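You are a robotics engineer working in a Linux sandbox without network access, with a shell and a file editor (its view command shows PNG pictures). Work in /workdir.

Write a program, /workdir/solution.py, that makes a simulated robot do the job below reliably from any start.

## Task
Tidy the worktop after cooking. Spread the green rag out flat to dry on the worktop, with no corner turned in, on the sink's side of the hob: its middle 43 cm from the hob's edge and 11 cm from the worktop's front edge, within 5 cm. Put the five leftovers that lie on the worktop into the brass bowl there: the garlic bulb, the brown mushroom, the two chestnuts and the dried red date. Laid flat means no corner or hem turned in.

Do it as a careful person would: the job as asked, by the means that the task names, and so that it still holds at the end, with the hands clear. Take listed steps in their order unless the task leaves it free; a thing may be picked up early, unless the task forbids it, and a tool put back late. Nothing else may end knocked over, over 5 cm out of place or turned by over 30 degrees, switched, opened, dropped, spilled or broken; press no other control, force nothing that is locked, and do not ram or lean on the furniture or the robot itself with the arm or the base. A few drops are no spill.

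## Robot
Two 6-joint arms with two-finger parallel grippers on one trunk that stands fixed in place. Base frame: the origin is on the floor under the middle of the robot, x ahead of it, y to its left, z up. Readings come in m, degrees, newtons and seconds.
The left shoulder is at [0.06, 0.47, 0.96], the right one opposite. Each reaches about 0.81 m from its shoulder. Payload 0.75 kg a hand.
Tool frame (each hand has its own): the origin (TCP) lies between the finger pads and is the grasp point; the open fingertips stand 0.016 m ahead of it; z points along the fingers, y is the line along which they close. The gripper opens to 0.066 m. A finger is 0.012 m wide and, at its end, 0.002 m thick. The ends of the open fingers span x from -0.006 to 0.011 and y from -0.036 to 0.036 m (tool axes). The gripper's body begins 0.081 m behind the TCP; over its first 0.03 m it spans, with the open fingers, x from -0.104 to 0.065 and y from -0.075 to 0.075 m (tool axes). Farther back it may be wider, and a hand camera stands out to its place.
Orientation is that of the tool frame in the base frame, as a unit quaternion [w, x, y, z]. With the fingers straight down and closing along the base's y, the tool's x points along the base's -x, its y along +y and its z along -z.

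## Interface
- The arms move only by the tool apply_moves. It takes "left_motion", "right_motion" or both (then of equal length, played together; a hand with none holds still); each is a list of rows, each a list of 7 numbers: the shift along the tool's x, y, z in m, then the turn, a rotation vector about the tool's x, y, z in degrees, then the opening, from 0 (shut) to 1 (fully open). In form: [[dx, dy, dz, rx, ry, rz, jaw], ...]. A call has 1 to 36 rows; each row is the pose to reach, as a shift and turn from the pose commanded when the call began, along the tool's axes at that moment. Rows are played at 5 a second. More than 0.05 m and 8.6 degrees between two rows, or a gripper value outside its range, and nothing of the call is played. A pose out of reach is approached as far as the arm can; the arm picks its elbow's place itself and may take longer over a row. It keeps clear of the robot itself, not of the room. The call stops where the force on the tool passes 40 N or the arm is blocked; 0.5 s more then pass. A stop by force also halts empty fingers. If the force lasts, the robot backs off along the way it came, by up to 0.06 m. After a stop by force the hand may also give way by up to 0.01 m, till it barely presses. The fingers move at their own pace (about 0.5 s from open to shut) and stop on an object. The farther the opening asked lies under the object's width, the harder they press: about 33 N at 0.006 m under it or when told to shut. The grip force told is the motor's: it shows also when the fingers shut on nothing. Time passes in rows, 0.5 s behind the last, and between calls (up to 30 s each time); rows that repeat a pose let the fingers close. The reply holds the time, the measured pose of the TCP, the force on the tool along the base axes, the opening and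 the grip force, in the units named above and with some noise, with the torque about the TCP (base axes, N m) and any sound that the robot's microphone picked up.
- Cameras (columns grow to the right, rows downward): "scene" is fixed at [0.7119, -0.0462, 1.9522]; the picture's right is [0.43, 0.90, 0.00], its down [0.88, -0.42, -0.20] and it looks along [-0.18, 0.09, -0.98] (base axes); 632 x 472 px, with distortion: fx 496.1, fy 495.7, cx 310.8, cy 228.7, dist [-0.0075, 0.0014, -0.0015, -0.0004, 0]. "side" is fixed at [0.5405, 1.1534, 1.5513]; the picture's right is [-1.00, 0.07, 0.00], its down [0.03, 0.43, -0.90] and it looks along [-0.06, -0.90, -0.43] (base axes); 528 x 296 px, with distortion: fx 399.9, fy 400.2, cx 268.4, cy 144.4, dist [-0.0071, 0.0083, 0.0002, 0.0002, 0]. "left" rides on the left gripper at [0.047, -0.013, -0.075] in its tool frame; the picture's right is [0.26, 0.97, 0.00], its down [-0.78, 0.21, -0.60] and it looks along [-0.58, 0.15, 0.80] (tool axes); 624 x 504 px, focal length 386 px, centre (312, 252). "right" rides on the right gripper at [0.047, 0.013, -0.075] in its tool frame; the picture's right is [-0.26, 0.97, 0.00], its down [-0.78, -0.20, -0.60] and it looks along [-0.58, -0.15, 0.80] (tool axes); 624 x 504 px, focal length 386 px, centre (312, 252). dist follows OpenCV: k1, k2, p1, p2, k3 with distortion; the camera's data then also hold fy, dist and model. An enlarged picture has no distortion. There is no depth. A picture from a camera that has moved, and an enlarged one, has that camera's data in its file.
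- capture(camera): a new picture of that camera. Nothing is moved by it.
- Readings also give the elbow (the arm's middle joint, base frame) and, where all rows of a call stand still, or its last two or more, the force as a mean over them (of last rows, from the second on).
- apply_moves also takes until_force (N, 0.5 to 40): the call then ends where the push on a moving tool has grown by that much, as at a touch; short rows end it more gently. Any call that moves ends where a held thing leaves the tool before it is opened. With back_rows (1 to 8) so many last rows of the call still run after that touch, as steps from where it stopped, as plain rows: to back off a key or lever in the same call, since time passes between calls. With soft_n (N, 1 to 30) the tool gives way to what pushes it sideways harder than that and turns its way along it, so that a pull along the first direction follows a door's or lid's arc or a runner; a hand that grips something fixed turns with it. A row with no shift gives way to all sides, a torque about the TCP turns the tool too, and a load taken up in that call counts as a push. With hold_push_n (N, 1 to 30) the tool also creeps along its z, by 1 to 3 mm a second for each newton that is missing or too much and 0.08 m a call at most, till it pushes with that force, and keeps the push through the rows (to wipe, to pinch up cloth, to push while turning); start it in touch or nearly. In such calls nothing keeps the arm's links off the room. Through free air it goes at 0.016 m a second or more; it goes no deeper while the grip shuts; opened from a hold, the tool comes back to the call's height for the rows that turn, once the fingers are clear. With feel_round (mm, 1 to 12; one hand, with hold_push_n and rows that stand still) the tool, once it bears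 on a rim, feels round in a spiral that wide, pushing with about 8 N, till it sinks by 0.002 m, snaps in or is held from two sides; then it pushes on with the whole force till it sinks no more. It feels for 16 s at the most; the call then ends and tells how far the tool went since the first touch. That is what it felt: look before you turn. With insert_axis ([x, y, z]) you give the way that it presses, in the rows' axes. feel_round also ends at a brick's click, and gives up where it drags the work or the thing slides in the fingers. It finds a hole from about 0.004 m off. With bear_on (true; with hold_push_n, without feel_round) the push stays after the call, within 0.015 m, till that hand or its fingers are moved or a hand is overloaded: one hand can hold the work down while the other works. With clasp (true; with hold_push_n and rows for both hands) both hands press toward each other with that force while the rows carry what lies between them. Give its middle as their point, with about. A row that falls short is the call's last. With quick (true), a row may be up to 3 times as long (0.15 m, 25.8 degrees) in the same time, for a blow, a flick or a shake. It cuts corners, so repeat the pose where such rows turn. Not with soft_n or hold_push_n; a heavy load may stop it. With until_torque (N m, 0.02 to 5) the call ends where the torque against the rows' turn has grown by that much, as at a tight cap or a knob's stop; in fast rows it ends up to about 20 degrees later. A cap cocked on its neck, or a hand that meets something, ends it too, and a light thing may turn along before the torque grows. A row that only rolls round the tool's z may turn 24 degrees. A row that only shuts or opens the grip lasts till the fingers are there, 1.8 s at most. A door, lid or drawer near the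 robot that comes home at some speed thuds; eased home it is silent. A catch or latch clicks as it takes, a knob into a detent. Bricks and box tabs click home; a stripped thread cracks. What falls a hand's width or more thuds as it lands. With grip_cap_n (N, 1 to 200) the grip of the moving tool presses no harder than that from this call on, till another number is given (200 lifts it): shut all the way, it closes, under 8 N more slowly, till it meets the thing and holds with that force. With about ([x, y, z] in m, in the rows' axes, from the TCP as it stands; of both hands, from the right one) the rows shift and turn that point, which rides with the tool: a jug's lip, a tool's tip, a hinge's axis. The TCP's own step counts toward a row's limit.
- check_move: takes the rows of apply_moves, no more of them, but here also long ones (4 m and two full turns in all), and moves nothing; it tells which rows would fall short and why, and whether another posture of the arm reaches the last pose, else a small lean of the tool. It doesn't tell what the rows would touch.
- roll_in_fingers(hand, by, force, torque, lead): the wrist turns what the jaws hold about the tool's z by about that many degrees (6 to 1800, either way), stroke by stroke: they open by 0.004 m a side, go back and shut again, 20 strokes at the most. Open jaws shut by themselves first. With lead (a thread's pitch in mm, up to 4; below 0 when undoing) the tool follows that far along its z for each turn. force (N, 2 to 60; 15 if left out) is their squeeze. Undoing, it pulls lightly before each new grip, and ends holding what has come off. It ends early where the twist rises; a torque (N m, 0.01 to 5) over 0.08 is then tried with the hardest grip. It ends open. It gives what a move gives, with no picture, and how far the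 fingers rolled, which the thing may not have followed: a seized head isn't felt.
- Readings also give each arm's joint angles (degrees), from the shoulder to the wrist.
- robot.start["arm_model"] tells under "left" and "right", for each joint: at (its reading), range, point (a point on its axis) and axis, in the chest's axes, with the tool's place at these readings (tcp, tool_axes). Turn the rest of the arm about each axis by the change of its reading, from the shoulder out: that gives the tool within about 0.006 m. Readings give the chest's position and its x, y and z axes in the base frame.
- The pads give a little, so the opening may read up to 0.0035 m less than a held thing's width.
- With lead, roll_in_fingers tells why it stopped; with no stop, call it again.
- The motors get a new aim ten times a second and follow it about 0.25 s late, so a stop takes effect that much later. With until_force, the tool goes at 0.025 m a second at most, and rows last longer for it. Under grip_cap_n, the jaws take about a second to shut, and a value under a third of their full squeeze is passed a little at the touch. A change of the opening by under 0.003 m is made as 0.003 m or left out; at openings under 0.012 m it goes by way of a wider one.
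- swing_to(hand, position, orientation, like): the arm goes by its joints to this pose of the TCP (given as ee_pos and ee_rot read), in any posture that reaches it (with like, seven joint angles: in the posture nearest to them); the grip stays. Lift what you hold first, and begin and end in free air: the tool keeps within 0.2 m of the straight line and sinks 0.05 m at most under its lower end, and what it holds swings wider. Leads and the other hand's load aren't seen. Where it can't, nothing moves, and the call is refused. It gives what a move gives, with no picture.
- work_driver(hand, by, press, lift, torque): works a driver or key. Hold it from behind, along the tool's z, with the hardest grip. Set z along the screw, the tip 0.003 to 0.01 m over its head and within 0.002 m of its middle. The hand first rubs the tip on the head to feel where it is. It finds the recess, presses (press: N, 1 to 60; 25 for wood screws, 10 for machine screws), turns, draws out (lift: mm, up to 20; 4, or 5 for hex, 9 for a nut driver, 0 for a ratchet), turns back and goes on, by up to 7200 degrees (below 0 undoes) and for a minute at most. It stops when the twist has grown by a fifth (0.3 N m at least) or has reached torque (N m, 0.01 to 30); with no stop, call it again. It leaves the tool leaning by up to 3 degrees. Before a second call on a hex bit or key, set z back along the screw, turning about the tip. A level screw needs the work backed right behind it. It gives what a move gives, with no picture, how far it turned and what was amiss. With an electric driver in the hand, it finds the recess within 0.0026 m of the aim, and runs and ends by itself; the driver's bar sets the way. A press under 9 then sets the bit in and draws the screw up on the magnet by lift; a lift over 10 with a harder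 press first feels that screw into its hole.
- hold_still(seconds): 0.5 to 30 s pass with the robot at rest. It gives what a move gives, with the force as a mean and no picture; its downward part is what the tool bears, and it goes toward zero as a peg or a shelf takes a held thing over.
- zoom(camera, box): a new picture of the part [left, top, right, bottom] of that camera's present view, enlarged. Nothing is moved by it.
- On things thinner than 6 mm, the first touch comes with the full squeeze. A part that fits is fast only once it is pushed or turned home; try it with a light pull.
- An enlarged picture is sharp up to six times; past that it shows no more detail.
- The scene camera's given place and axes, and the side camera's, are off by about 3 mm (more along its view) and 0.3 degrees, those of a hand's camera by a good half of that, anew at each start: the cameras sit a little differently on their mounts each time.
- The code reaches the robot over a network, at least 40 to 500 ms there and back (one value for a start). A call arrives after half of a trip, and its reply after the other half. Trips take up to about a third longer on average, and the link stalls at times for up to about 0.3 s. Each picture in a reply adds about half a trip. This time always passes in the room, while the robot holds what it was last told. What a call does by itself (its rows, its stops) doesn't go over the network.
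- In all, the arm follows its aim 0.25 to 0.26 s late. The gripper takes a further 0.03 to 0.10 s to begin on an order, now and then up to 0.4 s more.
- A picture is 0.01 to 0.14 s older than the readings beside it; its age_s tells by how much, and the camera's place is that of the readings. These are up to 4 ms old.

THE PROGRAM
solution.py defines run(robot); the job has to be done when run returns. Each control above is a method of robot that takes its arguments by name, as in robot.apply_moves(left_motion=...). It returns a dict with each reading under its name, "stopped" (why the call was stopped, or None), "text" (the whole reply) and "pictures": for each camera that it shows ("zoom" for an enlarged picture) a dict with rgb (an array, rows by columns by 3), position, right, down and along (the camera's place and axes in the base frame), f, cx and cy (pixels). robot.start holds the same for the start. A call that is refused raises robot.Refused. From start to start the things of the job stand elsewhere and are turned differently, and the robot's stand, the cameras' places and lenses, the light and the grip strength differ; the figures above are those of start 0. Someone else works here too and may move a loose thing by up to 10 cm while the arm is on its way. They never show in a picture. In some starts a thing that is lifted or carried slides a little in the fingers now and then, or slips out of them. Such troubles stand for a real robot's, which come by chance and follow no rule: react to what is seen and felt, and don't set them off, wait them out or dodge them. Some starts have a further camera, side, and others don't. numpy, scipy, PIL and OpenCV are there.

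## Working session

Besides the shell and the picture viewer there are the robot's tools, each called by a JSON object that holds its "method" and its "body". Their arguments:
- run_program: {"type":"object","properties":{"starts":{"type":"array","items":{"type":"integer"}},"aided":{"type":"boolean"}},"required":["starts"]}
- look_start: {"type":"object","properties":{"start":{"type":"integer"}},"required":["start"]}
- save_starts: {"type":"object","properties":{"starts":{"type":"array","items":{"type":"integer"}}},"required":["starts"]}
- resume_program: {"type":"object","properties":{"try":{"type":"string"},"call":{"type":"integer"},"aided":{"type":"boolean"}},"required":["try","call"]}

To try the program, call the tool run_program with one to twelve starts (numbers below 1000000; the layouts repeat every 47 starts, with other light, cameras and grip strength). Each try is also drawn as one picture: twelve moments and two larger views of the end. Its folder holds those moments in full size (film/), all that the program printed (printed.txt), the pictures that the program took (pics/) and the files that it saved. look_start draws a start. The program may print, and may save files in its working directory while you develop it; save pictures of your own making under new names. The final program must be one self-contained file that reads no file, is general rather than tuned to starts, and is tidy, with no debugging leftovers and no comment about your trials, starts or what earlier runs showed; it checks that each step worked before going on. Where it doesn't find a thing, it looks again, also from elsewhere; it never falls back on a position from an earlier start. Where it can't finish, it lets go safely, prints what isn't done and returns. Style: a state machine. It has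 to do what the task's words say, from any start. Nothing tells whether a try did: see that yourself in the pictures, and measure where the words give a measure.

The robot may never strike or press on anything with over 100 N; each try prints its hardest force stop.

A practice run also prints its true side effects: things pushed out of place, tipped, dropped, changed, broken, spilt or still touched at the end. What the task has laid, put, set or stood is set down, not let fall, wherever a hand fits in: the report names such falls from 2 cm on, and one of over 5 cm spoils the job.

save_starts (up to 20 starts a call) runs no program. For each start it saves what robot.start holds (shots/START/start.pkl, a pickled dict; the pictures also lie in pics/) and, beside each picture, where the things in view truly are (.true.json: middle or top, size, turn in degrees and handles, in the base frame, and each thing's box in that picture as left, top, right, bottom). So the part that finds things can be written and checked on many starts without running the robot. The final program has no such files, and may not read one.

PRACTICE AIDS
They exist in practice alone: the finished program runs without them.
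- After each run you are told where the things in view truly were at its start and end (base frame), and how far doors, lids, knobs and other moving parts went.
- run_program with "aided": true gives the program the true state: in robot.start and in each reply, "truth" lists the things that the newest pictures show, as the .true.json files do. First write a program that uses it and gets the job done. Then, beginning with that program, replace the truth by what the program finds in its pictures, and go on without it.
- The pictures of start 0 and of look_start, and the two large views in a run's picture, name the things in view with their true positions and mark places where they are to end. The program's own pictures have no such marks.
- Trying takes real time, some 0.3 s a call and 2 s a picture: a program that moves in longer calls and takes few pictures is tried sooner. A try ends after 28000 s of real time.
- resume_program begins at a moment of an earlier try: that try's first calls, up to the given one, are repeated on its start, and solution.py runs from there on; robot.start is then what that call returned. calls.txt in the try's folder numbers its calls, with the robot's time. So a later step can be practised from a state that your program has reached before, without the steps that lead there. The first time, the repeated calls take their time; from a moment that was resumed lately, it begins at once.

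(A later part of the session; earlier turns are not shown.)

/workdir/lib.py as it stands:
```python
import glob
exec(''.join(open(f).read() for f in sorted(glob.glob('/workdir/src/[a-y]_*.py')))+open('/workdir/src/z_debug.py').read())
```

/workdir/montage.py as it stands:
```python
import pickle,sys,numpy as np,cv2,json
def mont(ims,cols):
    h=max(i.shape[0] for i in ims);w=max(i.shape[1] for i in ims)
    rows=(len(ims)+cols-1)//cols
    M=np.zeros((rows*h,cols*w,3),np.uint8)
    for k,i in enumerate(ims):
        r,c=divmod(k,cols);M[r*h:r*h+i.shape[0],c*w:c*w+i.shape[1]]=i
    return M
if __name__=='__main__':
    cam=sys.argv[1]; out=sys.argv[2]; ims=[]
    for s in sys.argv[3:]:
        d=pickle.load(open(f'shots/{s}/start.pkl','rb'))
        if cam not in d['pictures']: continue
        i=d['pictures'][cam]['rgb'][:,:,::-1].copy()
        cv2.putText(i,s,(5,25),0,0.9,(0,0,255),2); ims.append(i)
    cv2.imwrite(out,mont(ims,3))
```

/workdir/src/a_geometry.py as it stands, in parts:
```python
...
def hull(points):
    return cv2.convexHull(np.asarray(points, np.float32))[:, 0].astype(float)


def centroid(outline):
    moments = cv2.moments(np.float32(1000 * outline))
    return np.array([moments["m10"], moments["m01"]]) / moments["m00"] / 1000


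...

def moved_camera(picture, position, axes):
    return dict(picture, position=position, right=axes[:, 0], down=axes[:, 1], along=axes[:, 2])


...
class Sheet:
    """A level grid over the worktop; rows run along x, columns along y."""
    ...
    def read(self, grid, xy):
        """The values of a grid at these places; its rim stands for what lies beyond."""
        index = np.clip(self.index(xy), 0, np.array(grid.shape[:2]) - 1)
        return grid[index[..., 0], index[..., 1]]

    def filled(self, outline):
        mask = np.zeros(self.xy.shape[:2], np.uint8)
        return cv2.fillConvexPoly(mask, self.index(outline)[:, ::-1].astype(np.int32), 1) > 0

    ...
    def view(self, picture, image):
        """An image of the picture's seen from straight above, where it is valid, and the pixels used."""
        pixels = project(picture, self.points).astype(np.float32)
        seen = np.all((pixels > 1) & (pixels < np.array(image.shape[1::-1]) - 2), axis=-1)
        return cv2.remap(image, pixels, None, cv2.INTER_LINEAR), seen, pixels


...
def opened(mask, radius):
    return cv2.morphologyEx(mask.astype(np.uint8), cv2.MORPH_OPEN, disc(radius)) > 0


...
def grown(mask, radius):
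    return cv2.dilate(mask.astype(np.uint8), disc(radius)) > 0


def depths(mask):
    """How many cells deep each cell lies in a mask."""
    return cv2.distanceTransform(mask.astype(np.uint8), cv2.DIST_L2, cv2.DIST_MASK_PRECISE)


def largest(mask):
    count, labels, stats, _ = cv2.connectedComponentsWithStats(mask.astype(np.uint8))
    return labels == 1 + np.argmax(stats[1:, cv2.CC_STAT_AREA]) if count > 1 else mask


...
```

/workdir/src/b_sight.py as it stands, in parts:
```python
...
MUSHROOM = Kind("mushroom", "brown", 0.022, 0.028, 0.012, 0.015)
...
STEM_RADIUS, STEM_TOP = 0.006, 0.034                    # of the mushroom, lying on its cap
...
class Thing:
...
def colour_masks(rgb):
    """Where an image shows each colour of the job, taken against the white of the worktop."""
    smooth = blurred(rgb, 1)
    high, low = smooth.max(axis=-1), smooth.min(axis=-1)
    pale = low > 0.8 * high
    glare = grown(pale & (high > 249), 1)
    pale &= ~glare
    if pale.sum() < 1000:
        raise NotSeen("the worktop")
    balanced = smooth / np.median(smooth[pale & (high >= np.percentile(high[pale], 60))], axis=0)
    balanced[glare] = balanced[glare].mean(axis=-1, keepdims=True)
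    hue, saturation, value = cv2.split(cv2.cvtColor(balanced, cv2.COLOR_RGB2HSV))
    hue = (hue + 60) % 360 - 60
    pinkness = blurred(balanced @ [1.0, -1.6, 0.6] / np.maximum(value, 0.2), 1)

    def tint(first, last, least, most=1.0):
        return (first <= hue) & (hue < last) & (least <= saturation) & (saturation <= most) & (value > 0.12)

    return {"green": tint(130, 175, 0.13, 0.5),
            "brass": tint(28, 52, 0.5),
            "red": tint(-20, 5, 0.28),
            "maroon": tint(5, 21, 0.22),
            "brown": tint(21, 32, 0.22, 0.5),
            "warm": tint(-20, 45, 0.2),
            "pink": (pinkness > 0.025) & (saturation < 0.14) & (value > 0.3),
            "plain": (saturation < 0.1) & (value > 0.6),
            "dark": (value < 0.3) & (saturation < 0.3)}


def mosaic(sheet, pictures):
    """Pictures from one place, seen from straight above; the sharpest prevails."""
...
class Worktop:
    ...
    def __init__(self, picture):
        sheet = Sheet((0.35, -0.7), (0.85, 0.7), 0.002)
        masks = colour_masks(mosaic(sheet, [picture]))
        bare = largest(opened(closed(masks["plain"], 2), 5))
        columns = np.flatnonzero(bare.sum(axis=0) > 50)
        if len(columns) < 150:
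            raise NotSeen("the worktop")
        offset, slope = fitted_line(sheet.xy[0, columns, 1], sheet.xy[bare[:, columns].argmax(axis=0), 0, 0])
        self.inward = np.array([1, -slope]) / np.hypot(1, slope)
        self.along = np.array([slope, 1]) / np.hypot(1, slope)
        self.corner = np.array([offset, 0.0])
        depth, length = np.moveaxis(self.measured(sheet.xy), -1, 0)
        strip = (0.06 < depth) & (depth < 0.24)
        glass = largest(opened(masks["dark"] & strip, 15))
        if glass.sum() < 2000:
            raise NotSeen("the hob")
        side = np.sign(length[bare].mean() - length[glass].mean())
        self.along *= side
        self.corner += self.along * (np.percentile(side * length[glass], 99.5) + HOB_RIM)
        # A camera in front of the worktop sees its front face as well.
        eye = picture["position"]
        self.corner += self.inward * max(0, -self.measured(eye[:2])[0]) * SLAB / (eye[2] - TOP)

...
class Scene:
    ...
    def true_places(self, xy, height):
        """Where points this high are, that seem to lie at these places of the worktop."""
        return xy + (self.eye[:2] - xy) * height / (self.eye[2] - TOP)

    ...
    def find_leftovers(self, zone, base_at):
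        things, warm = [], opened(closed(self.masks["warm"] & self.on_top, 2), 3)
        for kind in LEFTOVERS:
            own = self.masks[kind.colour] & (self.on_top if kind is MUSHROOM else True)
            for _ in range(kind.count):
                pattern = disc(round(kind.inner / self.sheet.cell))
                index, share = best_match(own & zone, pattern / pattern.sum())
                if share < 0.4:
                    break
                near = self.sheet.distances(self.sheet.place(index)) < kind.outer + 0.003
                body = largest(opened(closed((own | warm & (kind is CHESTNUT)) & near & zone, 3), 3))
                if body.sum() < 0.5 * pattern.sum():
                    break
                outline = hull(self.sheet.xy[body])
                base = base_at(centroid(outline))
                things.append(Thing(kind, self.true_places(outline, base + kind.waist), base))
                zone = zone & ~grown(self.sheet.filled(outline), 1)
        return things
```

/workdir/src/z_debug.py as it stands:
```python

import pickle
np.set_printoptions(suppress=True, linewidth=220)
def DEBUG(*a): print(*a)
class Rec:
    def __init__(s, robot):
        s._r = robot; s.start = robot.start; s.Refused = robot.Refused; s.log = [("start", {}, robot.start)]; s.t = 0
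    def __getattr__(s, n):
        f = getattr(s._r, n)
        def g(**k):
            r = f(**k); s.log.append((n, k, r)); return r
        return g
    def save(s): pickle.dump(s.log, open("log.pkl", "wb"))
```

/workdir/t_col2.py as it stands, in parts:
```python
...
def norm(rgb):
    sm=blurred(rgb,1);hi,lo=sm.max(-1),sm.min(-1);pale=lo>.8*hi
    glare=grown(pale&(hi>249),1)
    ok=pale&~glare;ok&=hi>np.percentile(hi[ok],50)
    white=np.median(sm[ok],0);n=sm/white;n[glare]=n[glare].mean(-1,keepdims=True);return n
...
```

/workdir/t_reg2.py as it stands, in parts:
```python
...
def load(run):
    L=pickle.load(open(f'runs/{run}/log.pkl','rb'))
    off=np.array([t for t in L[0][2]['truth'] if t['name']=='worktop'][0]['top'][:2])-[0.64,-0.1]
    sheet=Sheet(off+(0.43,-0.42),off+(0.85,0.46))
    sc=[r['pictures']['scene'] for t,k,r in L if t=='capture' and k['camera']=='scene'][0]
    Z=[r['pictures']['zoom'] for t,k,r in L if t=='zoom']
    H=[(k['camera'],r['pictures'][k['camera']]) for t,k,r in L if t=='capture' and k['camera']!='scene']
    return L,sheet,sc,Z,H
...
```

View /workdir/v/a.png

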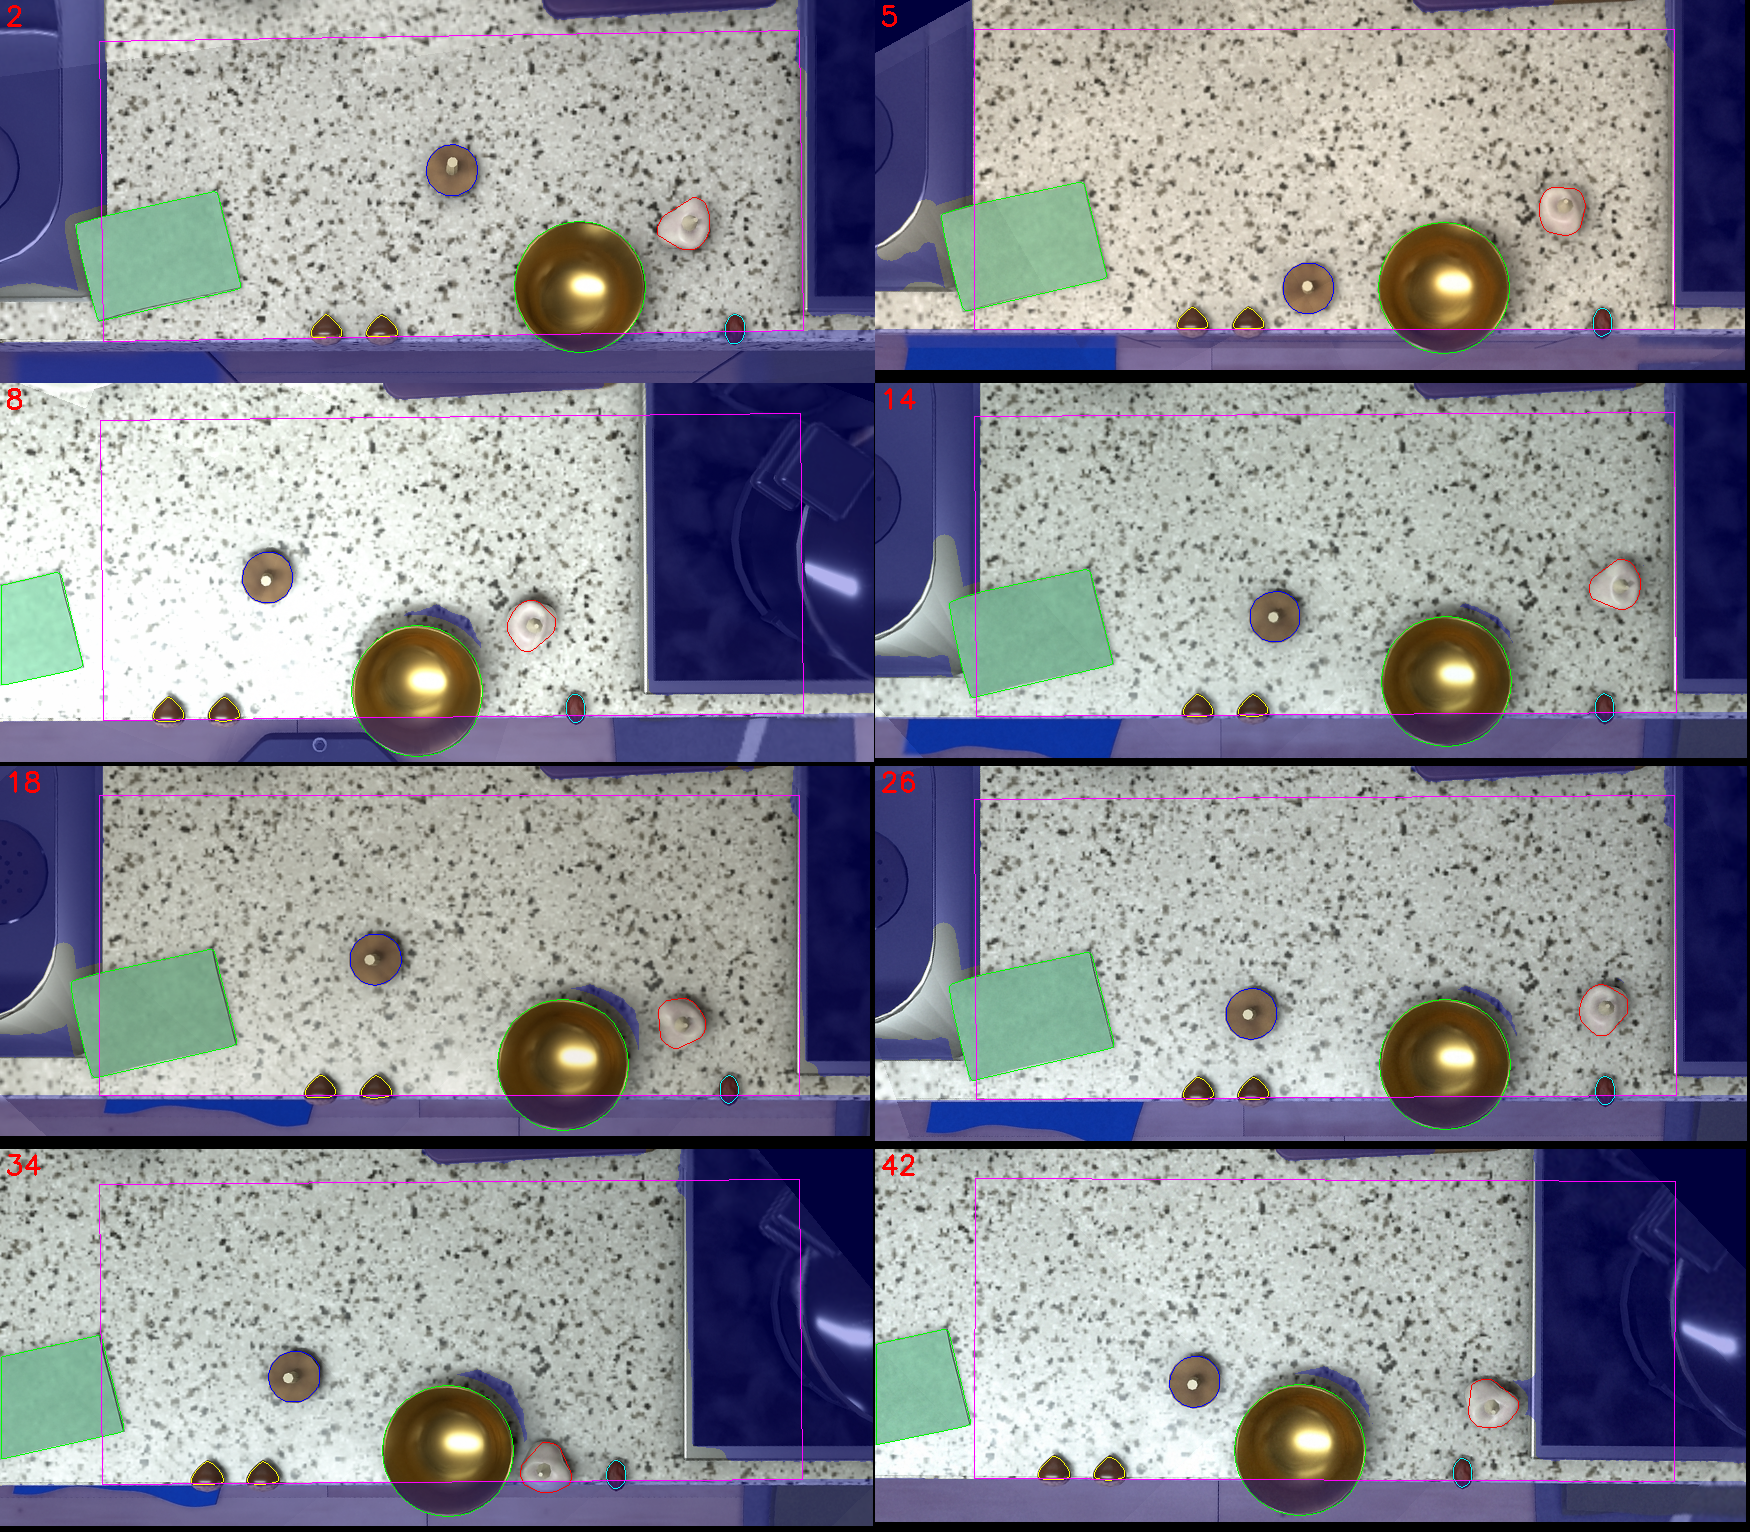

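```bash
cd /workdir && python3 - <<'EOF'
s=open('src/b_sight.py').read()
s=s.replace('''"dark": (value < 0.3) & (saturation < 0.3)}''','''"cream": (saturation < 0.25) & (value > 0.75),
            "dark": value < 0.3}''')
s=s.replace("self.corner = np.array([offset, 0.0])","self.corner = np.array([offset - sheet.cell, 0.0])")
s=s.replace('''                outline = hull(self.sheet.xy[body])
                base = base_at(centroid(outline))
                things.append(Thing(kind, self.true_places(outline, base + kind.waist), base))
                zone = zone & ~grown(self.sheet.filled(outline), 1)
        return things
''','''                outline = hull(self.sheet.xy[grown(body, 1)])
                base = base_at(centroid(outline))
                things.append(Thing(kind, self.true_places(outline, base + kind.waist), base))
                footprint = self.sheet.filled(outline)
                zone = zone & ~footprint
                if kind is MUSHROOM:
                    things[-1].stem = self.find_stem(things[-1], footprint)
        return things

    def find_stem(self, mushroom, cap):
        """Where the stem stands, if it points up."""
        end = largest(opened(self.masks["cream"] & (depths(cap) > 4), 2))
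        if end.sum() < 20:
            return None
        top = self.true_places(self.sheet.xy[end].mean(axis=0), mushroom.base + STEM_TOP)
        DEBUG("stem off", ((top - mushroom.centre) * 1000).round(1), end.sum())
        return (top + mushroom.centre) / 2 if np.linalg.norm(top - mushroom.centre) < 0.008 else None
''')
open('src/b_sight.py','w').write(s)
EOF
python3 t_see.py z; python3 t_see.py $(seq 0 51) 60 61 1000 2001 30002 400003 777777 999999 | grep -v stem | cut -c1-200
```

```text
stem off [-1.6  1. ] 105
2 bias [ 5. -4.] corner [14. -7.] ang 0.9  bowl [0 0] [124 124] date [ 0 -1] [32 21] mush [ 1 -1] [52 52] ches [0 0] [29 29] ches [0 0] [33 25] garl [ 1 -3] [49 54]
stem off [-0.5  0.6] 91
5 bias [3. 1.] corner [  5. -10.] ang -0.0  bowl [-2 -2] [124 124] date [-1 -3] [20 30] mush [-1 -2] [51 51] ches [ 0 -1] [29 28] ches [ 0 -2] [25 32] garl [-1 -1] [47 48]
stem off [-0.5  0.1] 84
8 bias [ -1. -36.] corner [   4. -127.] ang 0.6  bowl [-4 37] [124 124] date [-2 38] [20 30] mush [-4 37] [51 52] ches [-5 36] [28 29] ches [ -5 -19] [28 29] garl [-3 40] [45 47]
stem off [-0.7  0.4] 87
14 bias [-5. -5.] corner [ 8. -5.] ang 0.4  bowl [0 2] [124 124] date [1 2] [25 25] mush [0 1] [51 52] ches [0 0] [27 28] ches [1 0] [27 27] garl [-2  0] [47 54]
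stem off [-0.7 -0. ] 82
18 bias [2. 2.] corner [ 6. -7.] ang -0.0  bowl [-1 -1] [124 124] date [-1 -1] [23 25] mush [ 0 -1] [51 52] ches [ 1 -1] [27 28] ches [ 0 -1] [27 27] garl [-1 -3] [51 47]
stem off [-0.4  0.3] 84
26 bias [ 1. -2.] corner [ 8. -6.] ang 0.3  bowl [0 1] [124 124] date [1 1] [25 25] mush [0 0] [51 52] ches [0 0] [27 29] ches [1 0] [27 28] garl [0 3] [45 49]
stem off [-0.5  0.4] 82
34 bias [ 10. -20.] corner [   6. -105.] ang 0.4  bowl [-3 17] [124 124] date [-1 17] [24 25] mush [-2 17] [50 53] ches [-3 17] [29 29] ches [-3 17] [28 29] garl [-4 18] [51 49]
stem off [-0.6  0.4] 80
42 bias [  5. -30.] corner [  -6. -116.] ang -0.2  bowl [-8 31] [124 124] date [-9 32] [20 31] mush [-7 31] [50 52] ches [-7 32] [33 26] ches [ -7 -24] [26 32] garl [-11  31] [53 46]
0.36231327056884766
0 bias [  7. -30.] corner [   6. -126.] ang 0.7  bowl [-4 35] [124 124] date [-1 35] [25 17] mush [-5 35] [48 48] ches [-6 35] [23 31] ches [ -5 -21] [31 22] garl [-107  520] [38 66]
1 bias [-5.  3.] corner [  6. -12.] ang 0.4  bowl [-1 -2] [124 124] date [ 0 -3] [24 22] mush [ 0 -2] [50 50] ches [-1 -1] [32 24] ches [-1 -2] [33 24] garl [ 0 -1] [44 49]
2 bias [ 6. -3.] corner [16. -9.] ang 1.0  bowl [-1 -1] [124 124] date [ 0 -2] [29 20] mush [ 1 -1] [50 50] ches [ 0 -1] [28 28] ches [ 0 -1] [32 23] garl [ 1 -4] [47 56]
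3 bias [ -2. -10.] corner [10. -2.] ang 0.3  bowl [0 3] [124 124] date [1 3] [19 27] mush [0 1] [50 50] ches [1 1] [23 32] ches [1 1] [25 25] garl [2 3] [50 49]
4 bias [1. 3.] corner [ 7. -7.] ang 0.3  bowl [0 1] [124 124] date [0 1] [30 20] mush [0 0] [49 50] ches [-1  0] [26 27] ches [0 0] [22 30] garl [-1  0] [51 50]
5 bias [3. 2.] corner [  5. -11.] ang -0.0  bowl [-2 -3] [124 124] date [-1 -3] [22 22] mush [-1 -3] [50 50] ches [-1 -2] [32 24] ches [-1 -2] [33 23] garl [-1 -2] [48 49]
6 bias [-6. -1.] corner [ 6. -2.] ang -0.0  bowl [-1  0] [124 124] date [1 1] [20 28] mush [0 0] [50 50] ches [ 0 -1] [27 27] ches [ 0 -1] [23 32] garl [-3  1] [50 45]
7 bias [4. 3.] corner [ 8. -6.] ang 0.3  bowl [-1  1] [124 124] date [1 2] [26 19] mush [-1  1] [49 49] ches [0 0] [26 27] ches [0 0] [31 23] garl [-14 705] [46 61]
8 bias [  1. -38.] corner [   3. -129.] ang 0.6  bowl [-5 39] [124 124] date [-3 39] [22 22] mush [-6 38] [48 49] ches [-7 37] [23 31] ches [ -7 -18] [30 22]  MISSING
9 bias [1. 2.] corner [ 3. -6.] ang -0.0  bowl [-1  1] [124 124] date [0 2] [19 27] mush [-1  0] [49 50] ches [-1  0] [25 27] ches [-1  0] [25 26] garl [-2  3] [46 50]
10 bias [5. 1.] corner [ -0. 710.] ang 0.8  bowl [ 1 -1] [124 124] date [ 3 -2] [20 27] mush [ 1 -2] [50 51] ches [-1 -2] [28 29] ches [-1 -1] [26 31] garl [ 6 -3] [47 51]
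11 bias [ 2. -3.] corner [ 6. -8.] ang 0.2  bowl [-2  2] [124 124] date [-1  2] [21 28] mush [-1  0] [49 50] ches [-1  1] [27 27] ches [-1  1] [23 31] garl [ 0 -1] [50 50]
12 bias [12.  1.] corner [ 4. -8.] ang -0.0  bowl [-4 -1] [124 124] date [-4 -2] [25 23] mush [-2 -2] [50 50] ches [-1 -1] [27 27] ches [-1 -1] [22 31] garl [-52 642] [64 37]
13 bias [-1. -3.] corner [  8. -98.] ang 0.5  bowl [1 8] [124 124] date [3 9] [20 19] mush [0 9] [48 50] ches [-1  8] [31 23] ches [-2  9] [25 28] garl [4 8] [48 44]
14 bias [-5. -4.] corner [ 9. -6.] ang 0.4  bowl [-1  1] [124 124] date [1 1] [18 25] mush [0 0] [48 50] ches [0 0] [29 20] ches [0 0] [24 24] garl [-2 -1] [45 53]
15 bias [  9. -13.] corner [   9. -107.] ang 0.8  bowl [-2 15] [124 124] date [ 0 16] [20 22] mush [-2 16] [49 48] ches [-3 16] [27 27] ches [-3 16] [32 24] garl [ 1 15] [52 51]
16 bias [ 2. -6.] corner [ 38. 633.] ang -8.1  bowl [1 4] [124 124] date [1 4] [26 24] mush [ 256 -191] [62 46] ches [1 4] [27 26] ches [1 3] [27 27] garl [4 2] [50 47]
17 bias [  5. -17.] corner [   1. -100.] ang -0.0  bowl [-4 14] [124 124] date [-4 15] [19 21] mush [-3 15] [48 50] ches [-3 15] [32 23] ches [-3 15] [25 27] garl [-7 14] [51 49]
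18 bias [2. 3.] corner [ 6. -8.] ang -0.0  bowl [-2 -2] [124 124] date [ 0 -2] [20 20] mush [ 0 -2] [50 50] ches [-1 -1] [24 26] ches [ 0 -2] [25 25] garl [-58 476] [36 65]
19 bias [-3.  3.] corner [  9. -10.] ang 0.4  bowl [ 0 -2] [124 124] date [ 2 -3] [18 25] mush [ 0 -2] [50 49] ches [ 0 -2] [32 22] ches [ 0 -2] [23 31] garl [-1 -1] [45 49]
20 bias [-4. -0.] corner [ 6. -7.] ang -0.0  bowl [ 0 -2] [124 124] date [ 1 -1] [25 18] mush [ 0 -1] [48 49] ches [ 0 -1] [24 24] ches [ 0 -2] [23 25] garl [-2 -1] [49 44]
21 bias [ 1. -5.] corner [  8. -11.] ang 0.2  bowl [-1 -2] [124 124] date [-1 -3] [21 28] mush [ 0 -2] [50 51] ches [-1 -1] [27 27] ches [-1 -2] [28 27] garl [ 2 -1] [44 49]
22 bias [-3. -1.] corner [  1. 668.] ang 0.3  bowl [-2 -3] [124 124] date [-1  0] [24 23] mush [-1 -1] [50 50] ches [-2 -1] [32 24] ches [-2  0] [32 25] garl [-4 -3] [57 46]
23 bias [-3. -5.] corner [ 5. -1.] ang -0.2  bowl [-2  2] [124 124] date [-1  4] [19 26] mush [-1  1] [49 48] ches [0 1] [25 26] ches [-1  1] [21 32] garl [-1  1] [47 48]
24 bias [-6. -1.] corner [ 9. -7.] ang 0.6  bowl [1 0] [124 124] date [3 1] [21 20] mush [ 1 -1] [48 49] ches [-1 -1] [31 23] ches [ 0 -1] [30 22] garl [ 1 -1] [45 52]
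25 bias [ 4. -2.] corner [ 4. -5.] ang -0.0  bowl [-3  0] [124 124] date [-1  1] [18 25] mush [-2 -1] [48 50] ches [-1  0] [30 22] ches [-1  0] [30 22] garl [-2 -2] [45 49]
26 bias [ 1. -1.] corner [ 8. -7.] ang 0.4  bowl [-1  0] [124 124] date [1 0] [22 22] mush [ 0 -1] [49 50] ches [ 0 -1] [25 26] ches [ 0 -1] [22 30] garl [0 3] [43 49]
27 bias [5. 3.] corner [  1. 681.] ang 0.4  bowl [-3  0] [124 124] date [-1  3] [24 22] mush [-2  0] [51 50] ches [-2  1] [24 32] ches [-1  0] [32 24] garl [-3 -2] [50 52]
28 bias [ 5. -2.] corner [  8. 636.] ang -1.0  bowl [-2  6] [124 124] date [-3  5] [21 30] mush [-1  4] [50 50] ches [0 5] [27 25] ches [-1  4] [27 26] garl [-4  2] [54 52]
29 bias [  4. -29.] corner [   2. -111.] ang 0.2  bowl [-4 25] [124 124] date [-3 25] [21 20] mush [-4 24] [48 49] ches [-4 24] [31 23] ches [-4 24] [23 32] garl [-5 27] [44 49]
30 bias [-4.  2.] corner [ 11. -13.] ang 0.9  bowl [-1 -1] [124 124] date [ 1 -1] [25 24] mush [ 0 -1] [50 51] ches [-1  0] [28 29] ches [ 0 -1] [29 28] garl [-10   0] [29 57]
31 AttributeError("'NoneType' object has no attribute 'centre'")
32 bias [ 0. -1.] corner [ 6. -4.] ang -0.0  bowl [-2  0] [124 124] date [-1  0] [29 19] mush [ 0 -2] [51 49] ches [ 0 -1] [27 27] ches [-1 -1] [27 27] garl [-1 -2] [47 53]
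33 bias [3. 2.] corner [  5. -11.] ang -0.0  bowl [-2 -3] [124 124] date [ 0 -4] [20 27] mush [ 0 -3] [50 50] ches [-1 -2] [27 27] ches [-1 -3] [27 27] garl [ 0 -6] [49 53]
34 bias [  9. -19.] corner [   9. -106.] ang 0.6  bowl [-2 16] [124 124] date [-1 16] [21 21] mush [-2 16] [48 50] ches [-3 16] [26 26] ches [-2 16] [31 22] garl [-6 17] [50 47]
35 bias [-2.  7.] corner [ 9. -8.] ang 0.4  bowl [ 0 -1] [124 124] date [1 0] [28 20] mush [ 0 -1] [50 52] ches [ 0 -1] [33 24] ches [ 0 -1] [32 24] garl [-2 -1] [50 45]
36 bias [  2. -11.] corner [   5. -104.] ang 0.4  bowl [-2 15] [124 124] date [ 0 17] [23 20] mush [-2 16] [48 48] ches [-3 15] [27 27] ches [-4 15] [32 23] garl [ 0 17] [46 49]
37 bias [  7. -13.] corner [  1. -96.] ang -0.0  bowl [-2 10] [124 124] date [-2 11] [20 22] mush [-2 11] [48 48] ches [-3 11] [31 22] ches [-3 10] [32 22] garl [-3 13] [48 49]
38 bias [-3. -9.] corner [  3. 684.] ang -0.0  bowl [-1  2] [124 124] date [-1  1] [23 23] mush [-1  0] [50 50] ches [-1  1] [27 28] ches [-1  0] [32 24] garl [-4 -1] [55 45]
39 bias [-2.  3.] corner [  9. -11.] ang 0.5  bowl [ 0 -3] [124 124] date [ 2 -3] [22 20] mush [ 0 -2] [48 49] ches [-1 -2] [21 29] ches [-1 -2] [24 25] garl [ 1 -4] [46 54]
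40 bias [ 5. 10.] corner [11. -6.] ang 0.5  bowl [0 0] [124 124] date [1 1] [20 29] mush [ 0 -1] [50 50] ches [ 0 -1] [27 27] ches [ 0 -1] [22 32] garl [ 2 -1] [51 49]
41 bias [-6.  1.] corner [ 11. -10.] ang 0.5  bowl [ 1 -2] [124 124] date [ 3 -2] [20 28] mush [ 1 -2] [50 50] ches [ 0 -2] [27 28] ches [ 1 -2] [27 27] garl [ 2 -4] [47 57]
42 bias [  4. -30.] corner [  -5. -117.] ang -0.2  bowl [-8 31] [124 124] date [-8 31] [18 27] mush [-7 30] [48 48] ches [-7 31] [23 31] ches [ -7 -24] [31 22] garl [-10  29] [51 47]
43 bias [-0.  4.] corner [  6. -12.] ang 0.2  bowl [-4 -3] [124 124] date [-5 -4] [21 29] mush [-2 -4] [51 51] ches [-3 -2] [29 29] ches [-3 -3] [26 33] garl [-3 -7] [48 56]
44 bias [3. 1.] corner [ 5. -6.] ang -0.0  bowl [-3  1] [124 124] date [-2  1] [22 20] mush [-1  0] [49 50] ches [0 0] [21 31] ches [-1  0] [30 21] garl [-4 -2] [46 51]
45 bias [4. 0.] corner [ 9. -7.] ang 0.4  bowl [-1  0] [124 124] date [-1  0] [21 30] mush [ 0 -1] [50 50] ches [-1 -1] [32 25] ches [-1 -1] [32 25] garl [-1 -4] [49 57]
46 bias [4. 2.] corner [  1. 648.] ang 0.2  bowl [-1 -1] [124 124] date [ 0 -2] [23 23] mush [-1 -2] [50 50] ches [-2 -1] [25 31] ches [-2 -2] [24 32] garl [ 2 -1] [45 48]
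47 bias [-2. -3.] corner [  6. -98.] ang 0.4  bowl [-1  7] [124 124] date [1 8] [20 20] mush [0 9] [48 50] ches [-2 10] [25 29] ches [-2  9] [27 27] garl [-2  7] [47 50]
48 bias [-0. -3.] corner [  6. -10.] ang 0.3  bowl [-1 -1] [124 124] date [-1 -2] [21 20] mush [-1 -1] [48 49] ches [-2 -1] [31 22] ches [-2 -1] [24 26] garl [-2  1] [43 49]
49 bias [10. -0.] corner [ -9. 888.] ang 3.3  bowl [-3 -3] [124 124] mush [ 168 -127] [38 62] ches [ 1 -1] [22 23] ches [ 2 -2] [22 22] garl [-1 -5] [49 51]  MISSING
50 bias [ 1. -8.] corner [  7. -94.] ang 0.2  bowl [0 7] [124 124] date [1 8] [18 25] mush [0 8] [49 50] ches [-1  8] [26 27] ches [-1  7] [26 27] garl [2 9] [49 45]
51 bias [  1. -13.] corner [  6. -97.] ang 0.2  bowl [-1 12] [124 124] date [ 0 14] [21 23] mush [-1 12] [48 50] ches [-1 12] [26 27] ches [-1 12] [22 32] garl [-3 13] [48 48]
60 bias [-0.  0.] corner [ 9. -6.] ang 0.3  bowl [ 1 -2] [124 124] date [ 2 -1] [19 26] mush [ 1 -1] [49 49] ches [ 1 -1] [31 22] ches [ 0 -2] [31 22] garl [ 3 -2] [50 48]
61 bias [-2.  5.] corner [ 9. -5.] ang 0.3  bowl [ 0 -1] [124 124] date [ 1 -1] [23 25] mush [ 1 -1] [51 50] ches [ 1 -1] [27 28] ches [ 0 -1] [33 23] garl [ 2 -3] [47 53]
1000 bias [-2. -5.] corner [ 6. -8.] ang 0.2  bowl [-2  0] [124 124] date [-2 -1] [15 23] mush [-1 -1] [49 50] ches [-1 -1] [22 31] ches [-1 -1] [31 22] garl [ 0 -2] [45 47]
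2001 bias [-0. -4.] corner [ 7. -4.] ang 0.3  bowl [1 3] [124 124] date [3 4] [25 19] mush [0 1] [48 48] ches [1 1] [26 27] ches [1 0] [26 26] garl [-1  1] [47 50]
30002 bias [  2. -41.] corner [   2. -128.] ang 0.4  bowl [-6 41] [124 124] date [-4 41] [18 26] mush [-6 40] [48 48] ches [-7 40] [26 26] ches [ -7 -15] [22 31] garl [-3 40] [49 50]
400003 bias [ 3. -0.] corner [  1. 747.] ang 0.7  bowl [0 1] [124 124] date [2 1] [22 22] mush [0 0] [50 50] ches [0 0] [28 29] ches [0 0] [32 25] garl [ 1 -2] [48 52]
777777 bias [ 0. -2.] corner [ 9. -6.] ang 0.4  bowl [1 1] [124 124] date [3 2] [18 27] mush [0 0] [50 50] ches [1 0] [27 26] ches [1 0] [27 26] garl [0 5] [44 47]
999999 bias [4. 8.] corner [  7. -10.] ang 0.3  bowl [-2 -4] [124 124] date [ 0 -4] [20 21] mush [-1 -3] [48 49] ches [-1 -2] [29 21] ches [-1 -3] [20 29] garl [-1 -6] [45 51]
```

```bash
cd /workdir && cat > t_w.py <<'EOF'
from lib import *
import montage,sys
ims=[]
for s in sys.argv[1:]:
    d=pickle.load(open(f'shots/{s}/start.pkl','rb'));p=d['pictures']['scene']
    sheet=Sheet((0.35,-0.7),(0.85,0.7),0.002);m=mosaic(sheet,[p]);M=colour_masks(m)
    a=m.astype(np.uint8)[::-1,::-1,::-1].copy();cv2.putText(a,s+' '+str(p['position'].round(2)),(5,25),0,0.7,(0,0,255),2)
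    b=np.dstack([M['plain'],M['pink'],M['dark']]).astype(np.uint8)[::-1,::-1]*255
    ims+=[a,b]
cv2.imwrite('v/a.png',montage.mont(ims,2))
EOF
python3 t_w.py 0 8 10 16 31 49 30
```

```text
(no output)
```

View /workdir/v/a.png

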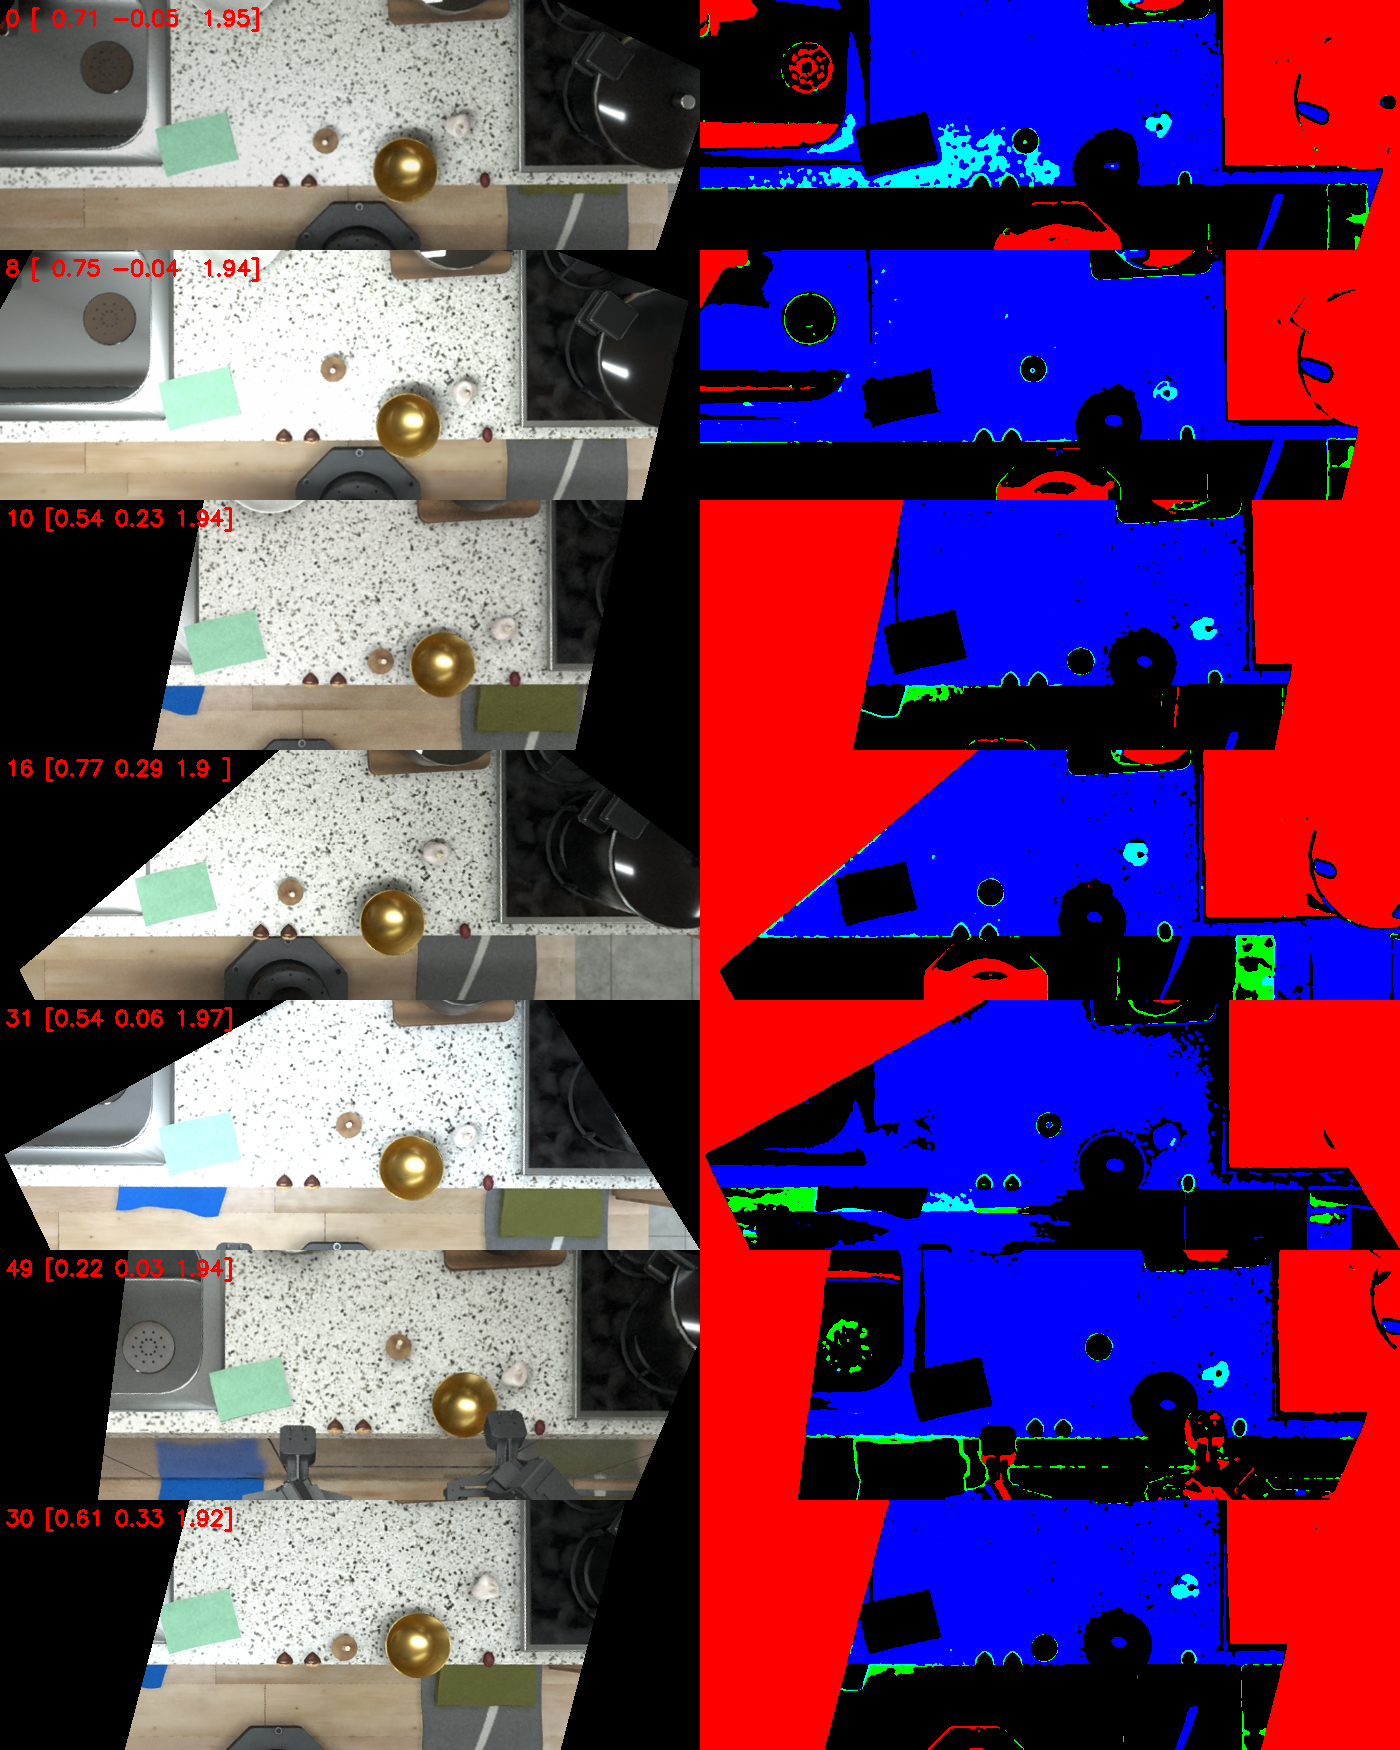

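```bash
cd /workdir && python3 - <<'EOF'
from lib import *
from t_reg2 import load
import json,os
for s in (2,5,8,14,18,26,34,42):
    L,sheet,pic,Z,H=load(f'006_start{s}')
    o=[]
    for p in [L[0][2]['pictures']['scene'],pic]+Z:
        v,seen,_=sheet.view(p,p['rgb']);o.append((int(np.median(v[200:300,130:170,1])),int(np.median(v[200:300,560:600,1])),int(np.percentile(p['rgb'][...,1],99.9))))
    print(s,o)
R=[]
for s in os.listdir('shots'):
    d=pickle.load(open(f'shots/{s}/start.pkl','rb'));p=d['pictures']['scene']
    T=json.load(open(glob.glob(f'shots/{s}/pics/*scene.true.json')[0]))['things'];off=np.array([t for t in T if t['name']=='worktop'][0]['top'][:2])-[0.64,-0.1]
    sh=Sheet(off+(.48,-.33),off+(.7,.35),.002);v,seen,_=sh.view(p,p['rgb']);v=v[seen].astype(float)
    top=np.percentile(p['rgb'].reshape(-1,3),99.9,axis=0);med=np.median(v,0)
    R.append((int(s),round((v.max(1)>top.max()-5).mean(),2),med.astype(int).tolist(),top.astype(int).tolist()))
for r in sorted(R,key=lambda r:-r[1])[:14]:print(r)
print('cast');
for r in sorted(R,key=lambda r:r[2][2]/r[2][0])[:3]+sorted(R,key=lambda r:r[2][2]/r[2][0])[-3:]+sorted(R,key=lambda r:r[2][1])[:3]:print(r)
EOF
```

```text
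2 [(183, 227, 255), (181, 225, 255), (183, 0, 255), (0, 211, 255), (0, 199, 255)]
5 [(174, 214, 250), (173, 214, 250), (193, 0, 255), (0, 214, 255), (0, 195, 242)]
8 [(235, 255, 255), (235, 255, 255), (226, 0, 255), (0, 255, 255), (0, 245, 255)]
14 [(180, 224, 255), (181, 224, 255), (176, 0, 255), (0, 203, 254), (0, 190, 246)]
18 [(175, 211, 240), (174, 212, 240), (167, 0, 240), (0, 192, 239), (0, 181, 234)]
26 [(198, 232, 255), (198, 232, 255), (171, 0, 255), (0, 202, 255), (0, 196, 255)]
34 [(193, 231, 255), (193, 231, 255), (177, 0, 255), (0, 206, 255), (0, 198, 255)]
42 [(204, 244, 255), (203, 244, 255), (194, 0, 255), (0, 224, 255), (0, 209, 255)]
(31, np.float64(0.7), [253, 254, 254], [255, 255, 255])
(8, np.float64(0.62), [251, 254, 250], [255, 255, 255])
(15, np.float64(0.38), [239, 239, 224], [255, 255, 255])
(1000, np.float64(0.36), [224, 241, 203], [255, 255, 255])
(46, np.float64(0.32), [222, 237, 215], [255, 255, 255])
(30002, np.float64(0.3), [217, 231, 217], [255, 255, 255])
(42, np.float64(0.26), [217, 229, 221], [255, 255, 255])
(9, np.float64(0.25), [193, 214, 205], [255, 255, 255])
(22, np.float64(0.24), [217, 229, 210], [255, 255, 255])
(11, np.float64(0.23), [218, 230, 216], [255, 255, 255])
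(2001, np.float64(0.23), [206, 221, 206], [255, 255, 255])
(16, np.float64(0.22), [208, 223, 202], [255, 255, 255])
(400003, np.float64(0.2), [215, 225, 200], [255, 255, 255])
(37, np.float64(0.2), [222, 224, 218], [255, 255, 255])
cast
(5, np.float64(0.01), [194, 195, 172], [255, 250, 235])
(17, np.float64(0.1), [210, 206, 190], [255, 252, 244])
(1000, np.float64(0.36), [224, 241, 203], [255, 255, 255])
(777777, np.float64(0.0), [177, 190, 181], [250, 255, 255])
(9, np.float64(0.25), [193, 214, 205], [255, 255, 255])
(40, np.float64(0.0), [165, 185, 177], [240, 254, 255])
(45, np.float64(0.0), [154, 165, 153], [222, 225, 223])
(3, np.float64(0.01), [167, 176, 161], [229, 230, 224])
(6, np.float64(0.0), [161, 176, 163], [230, 235, 233])
```

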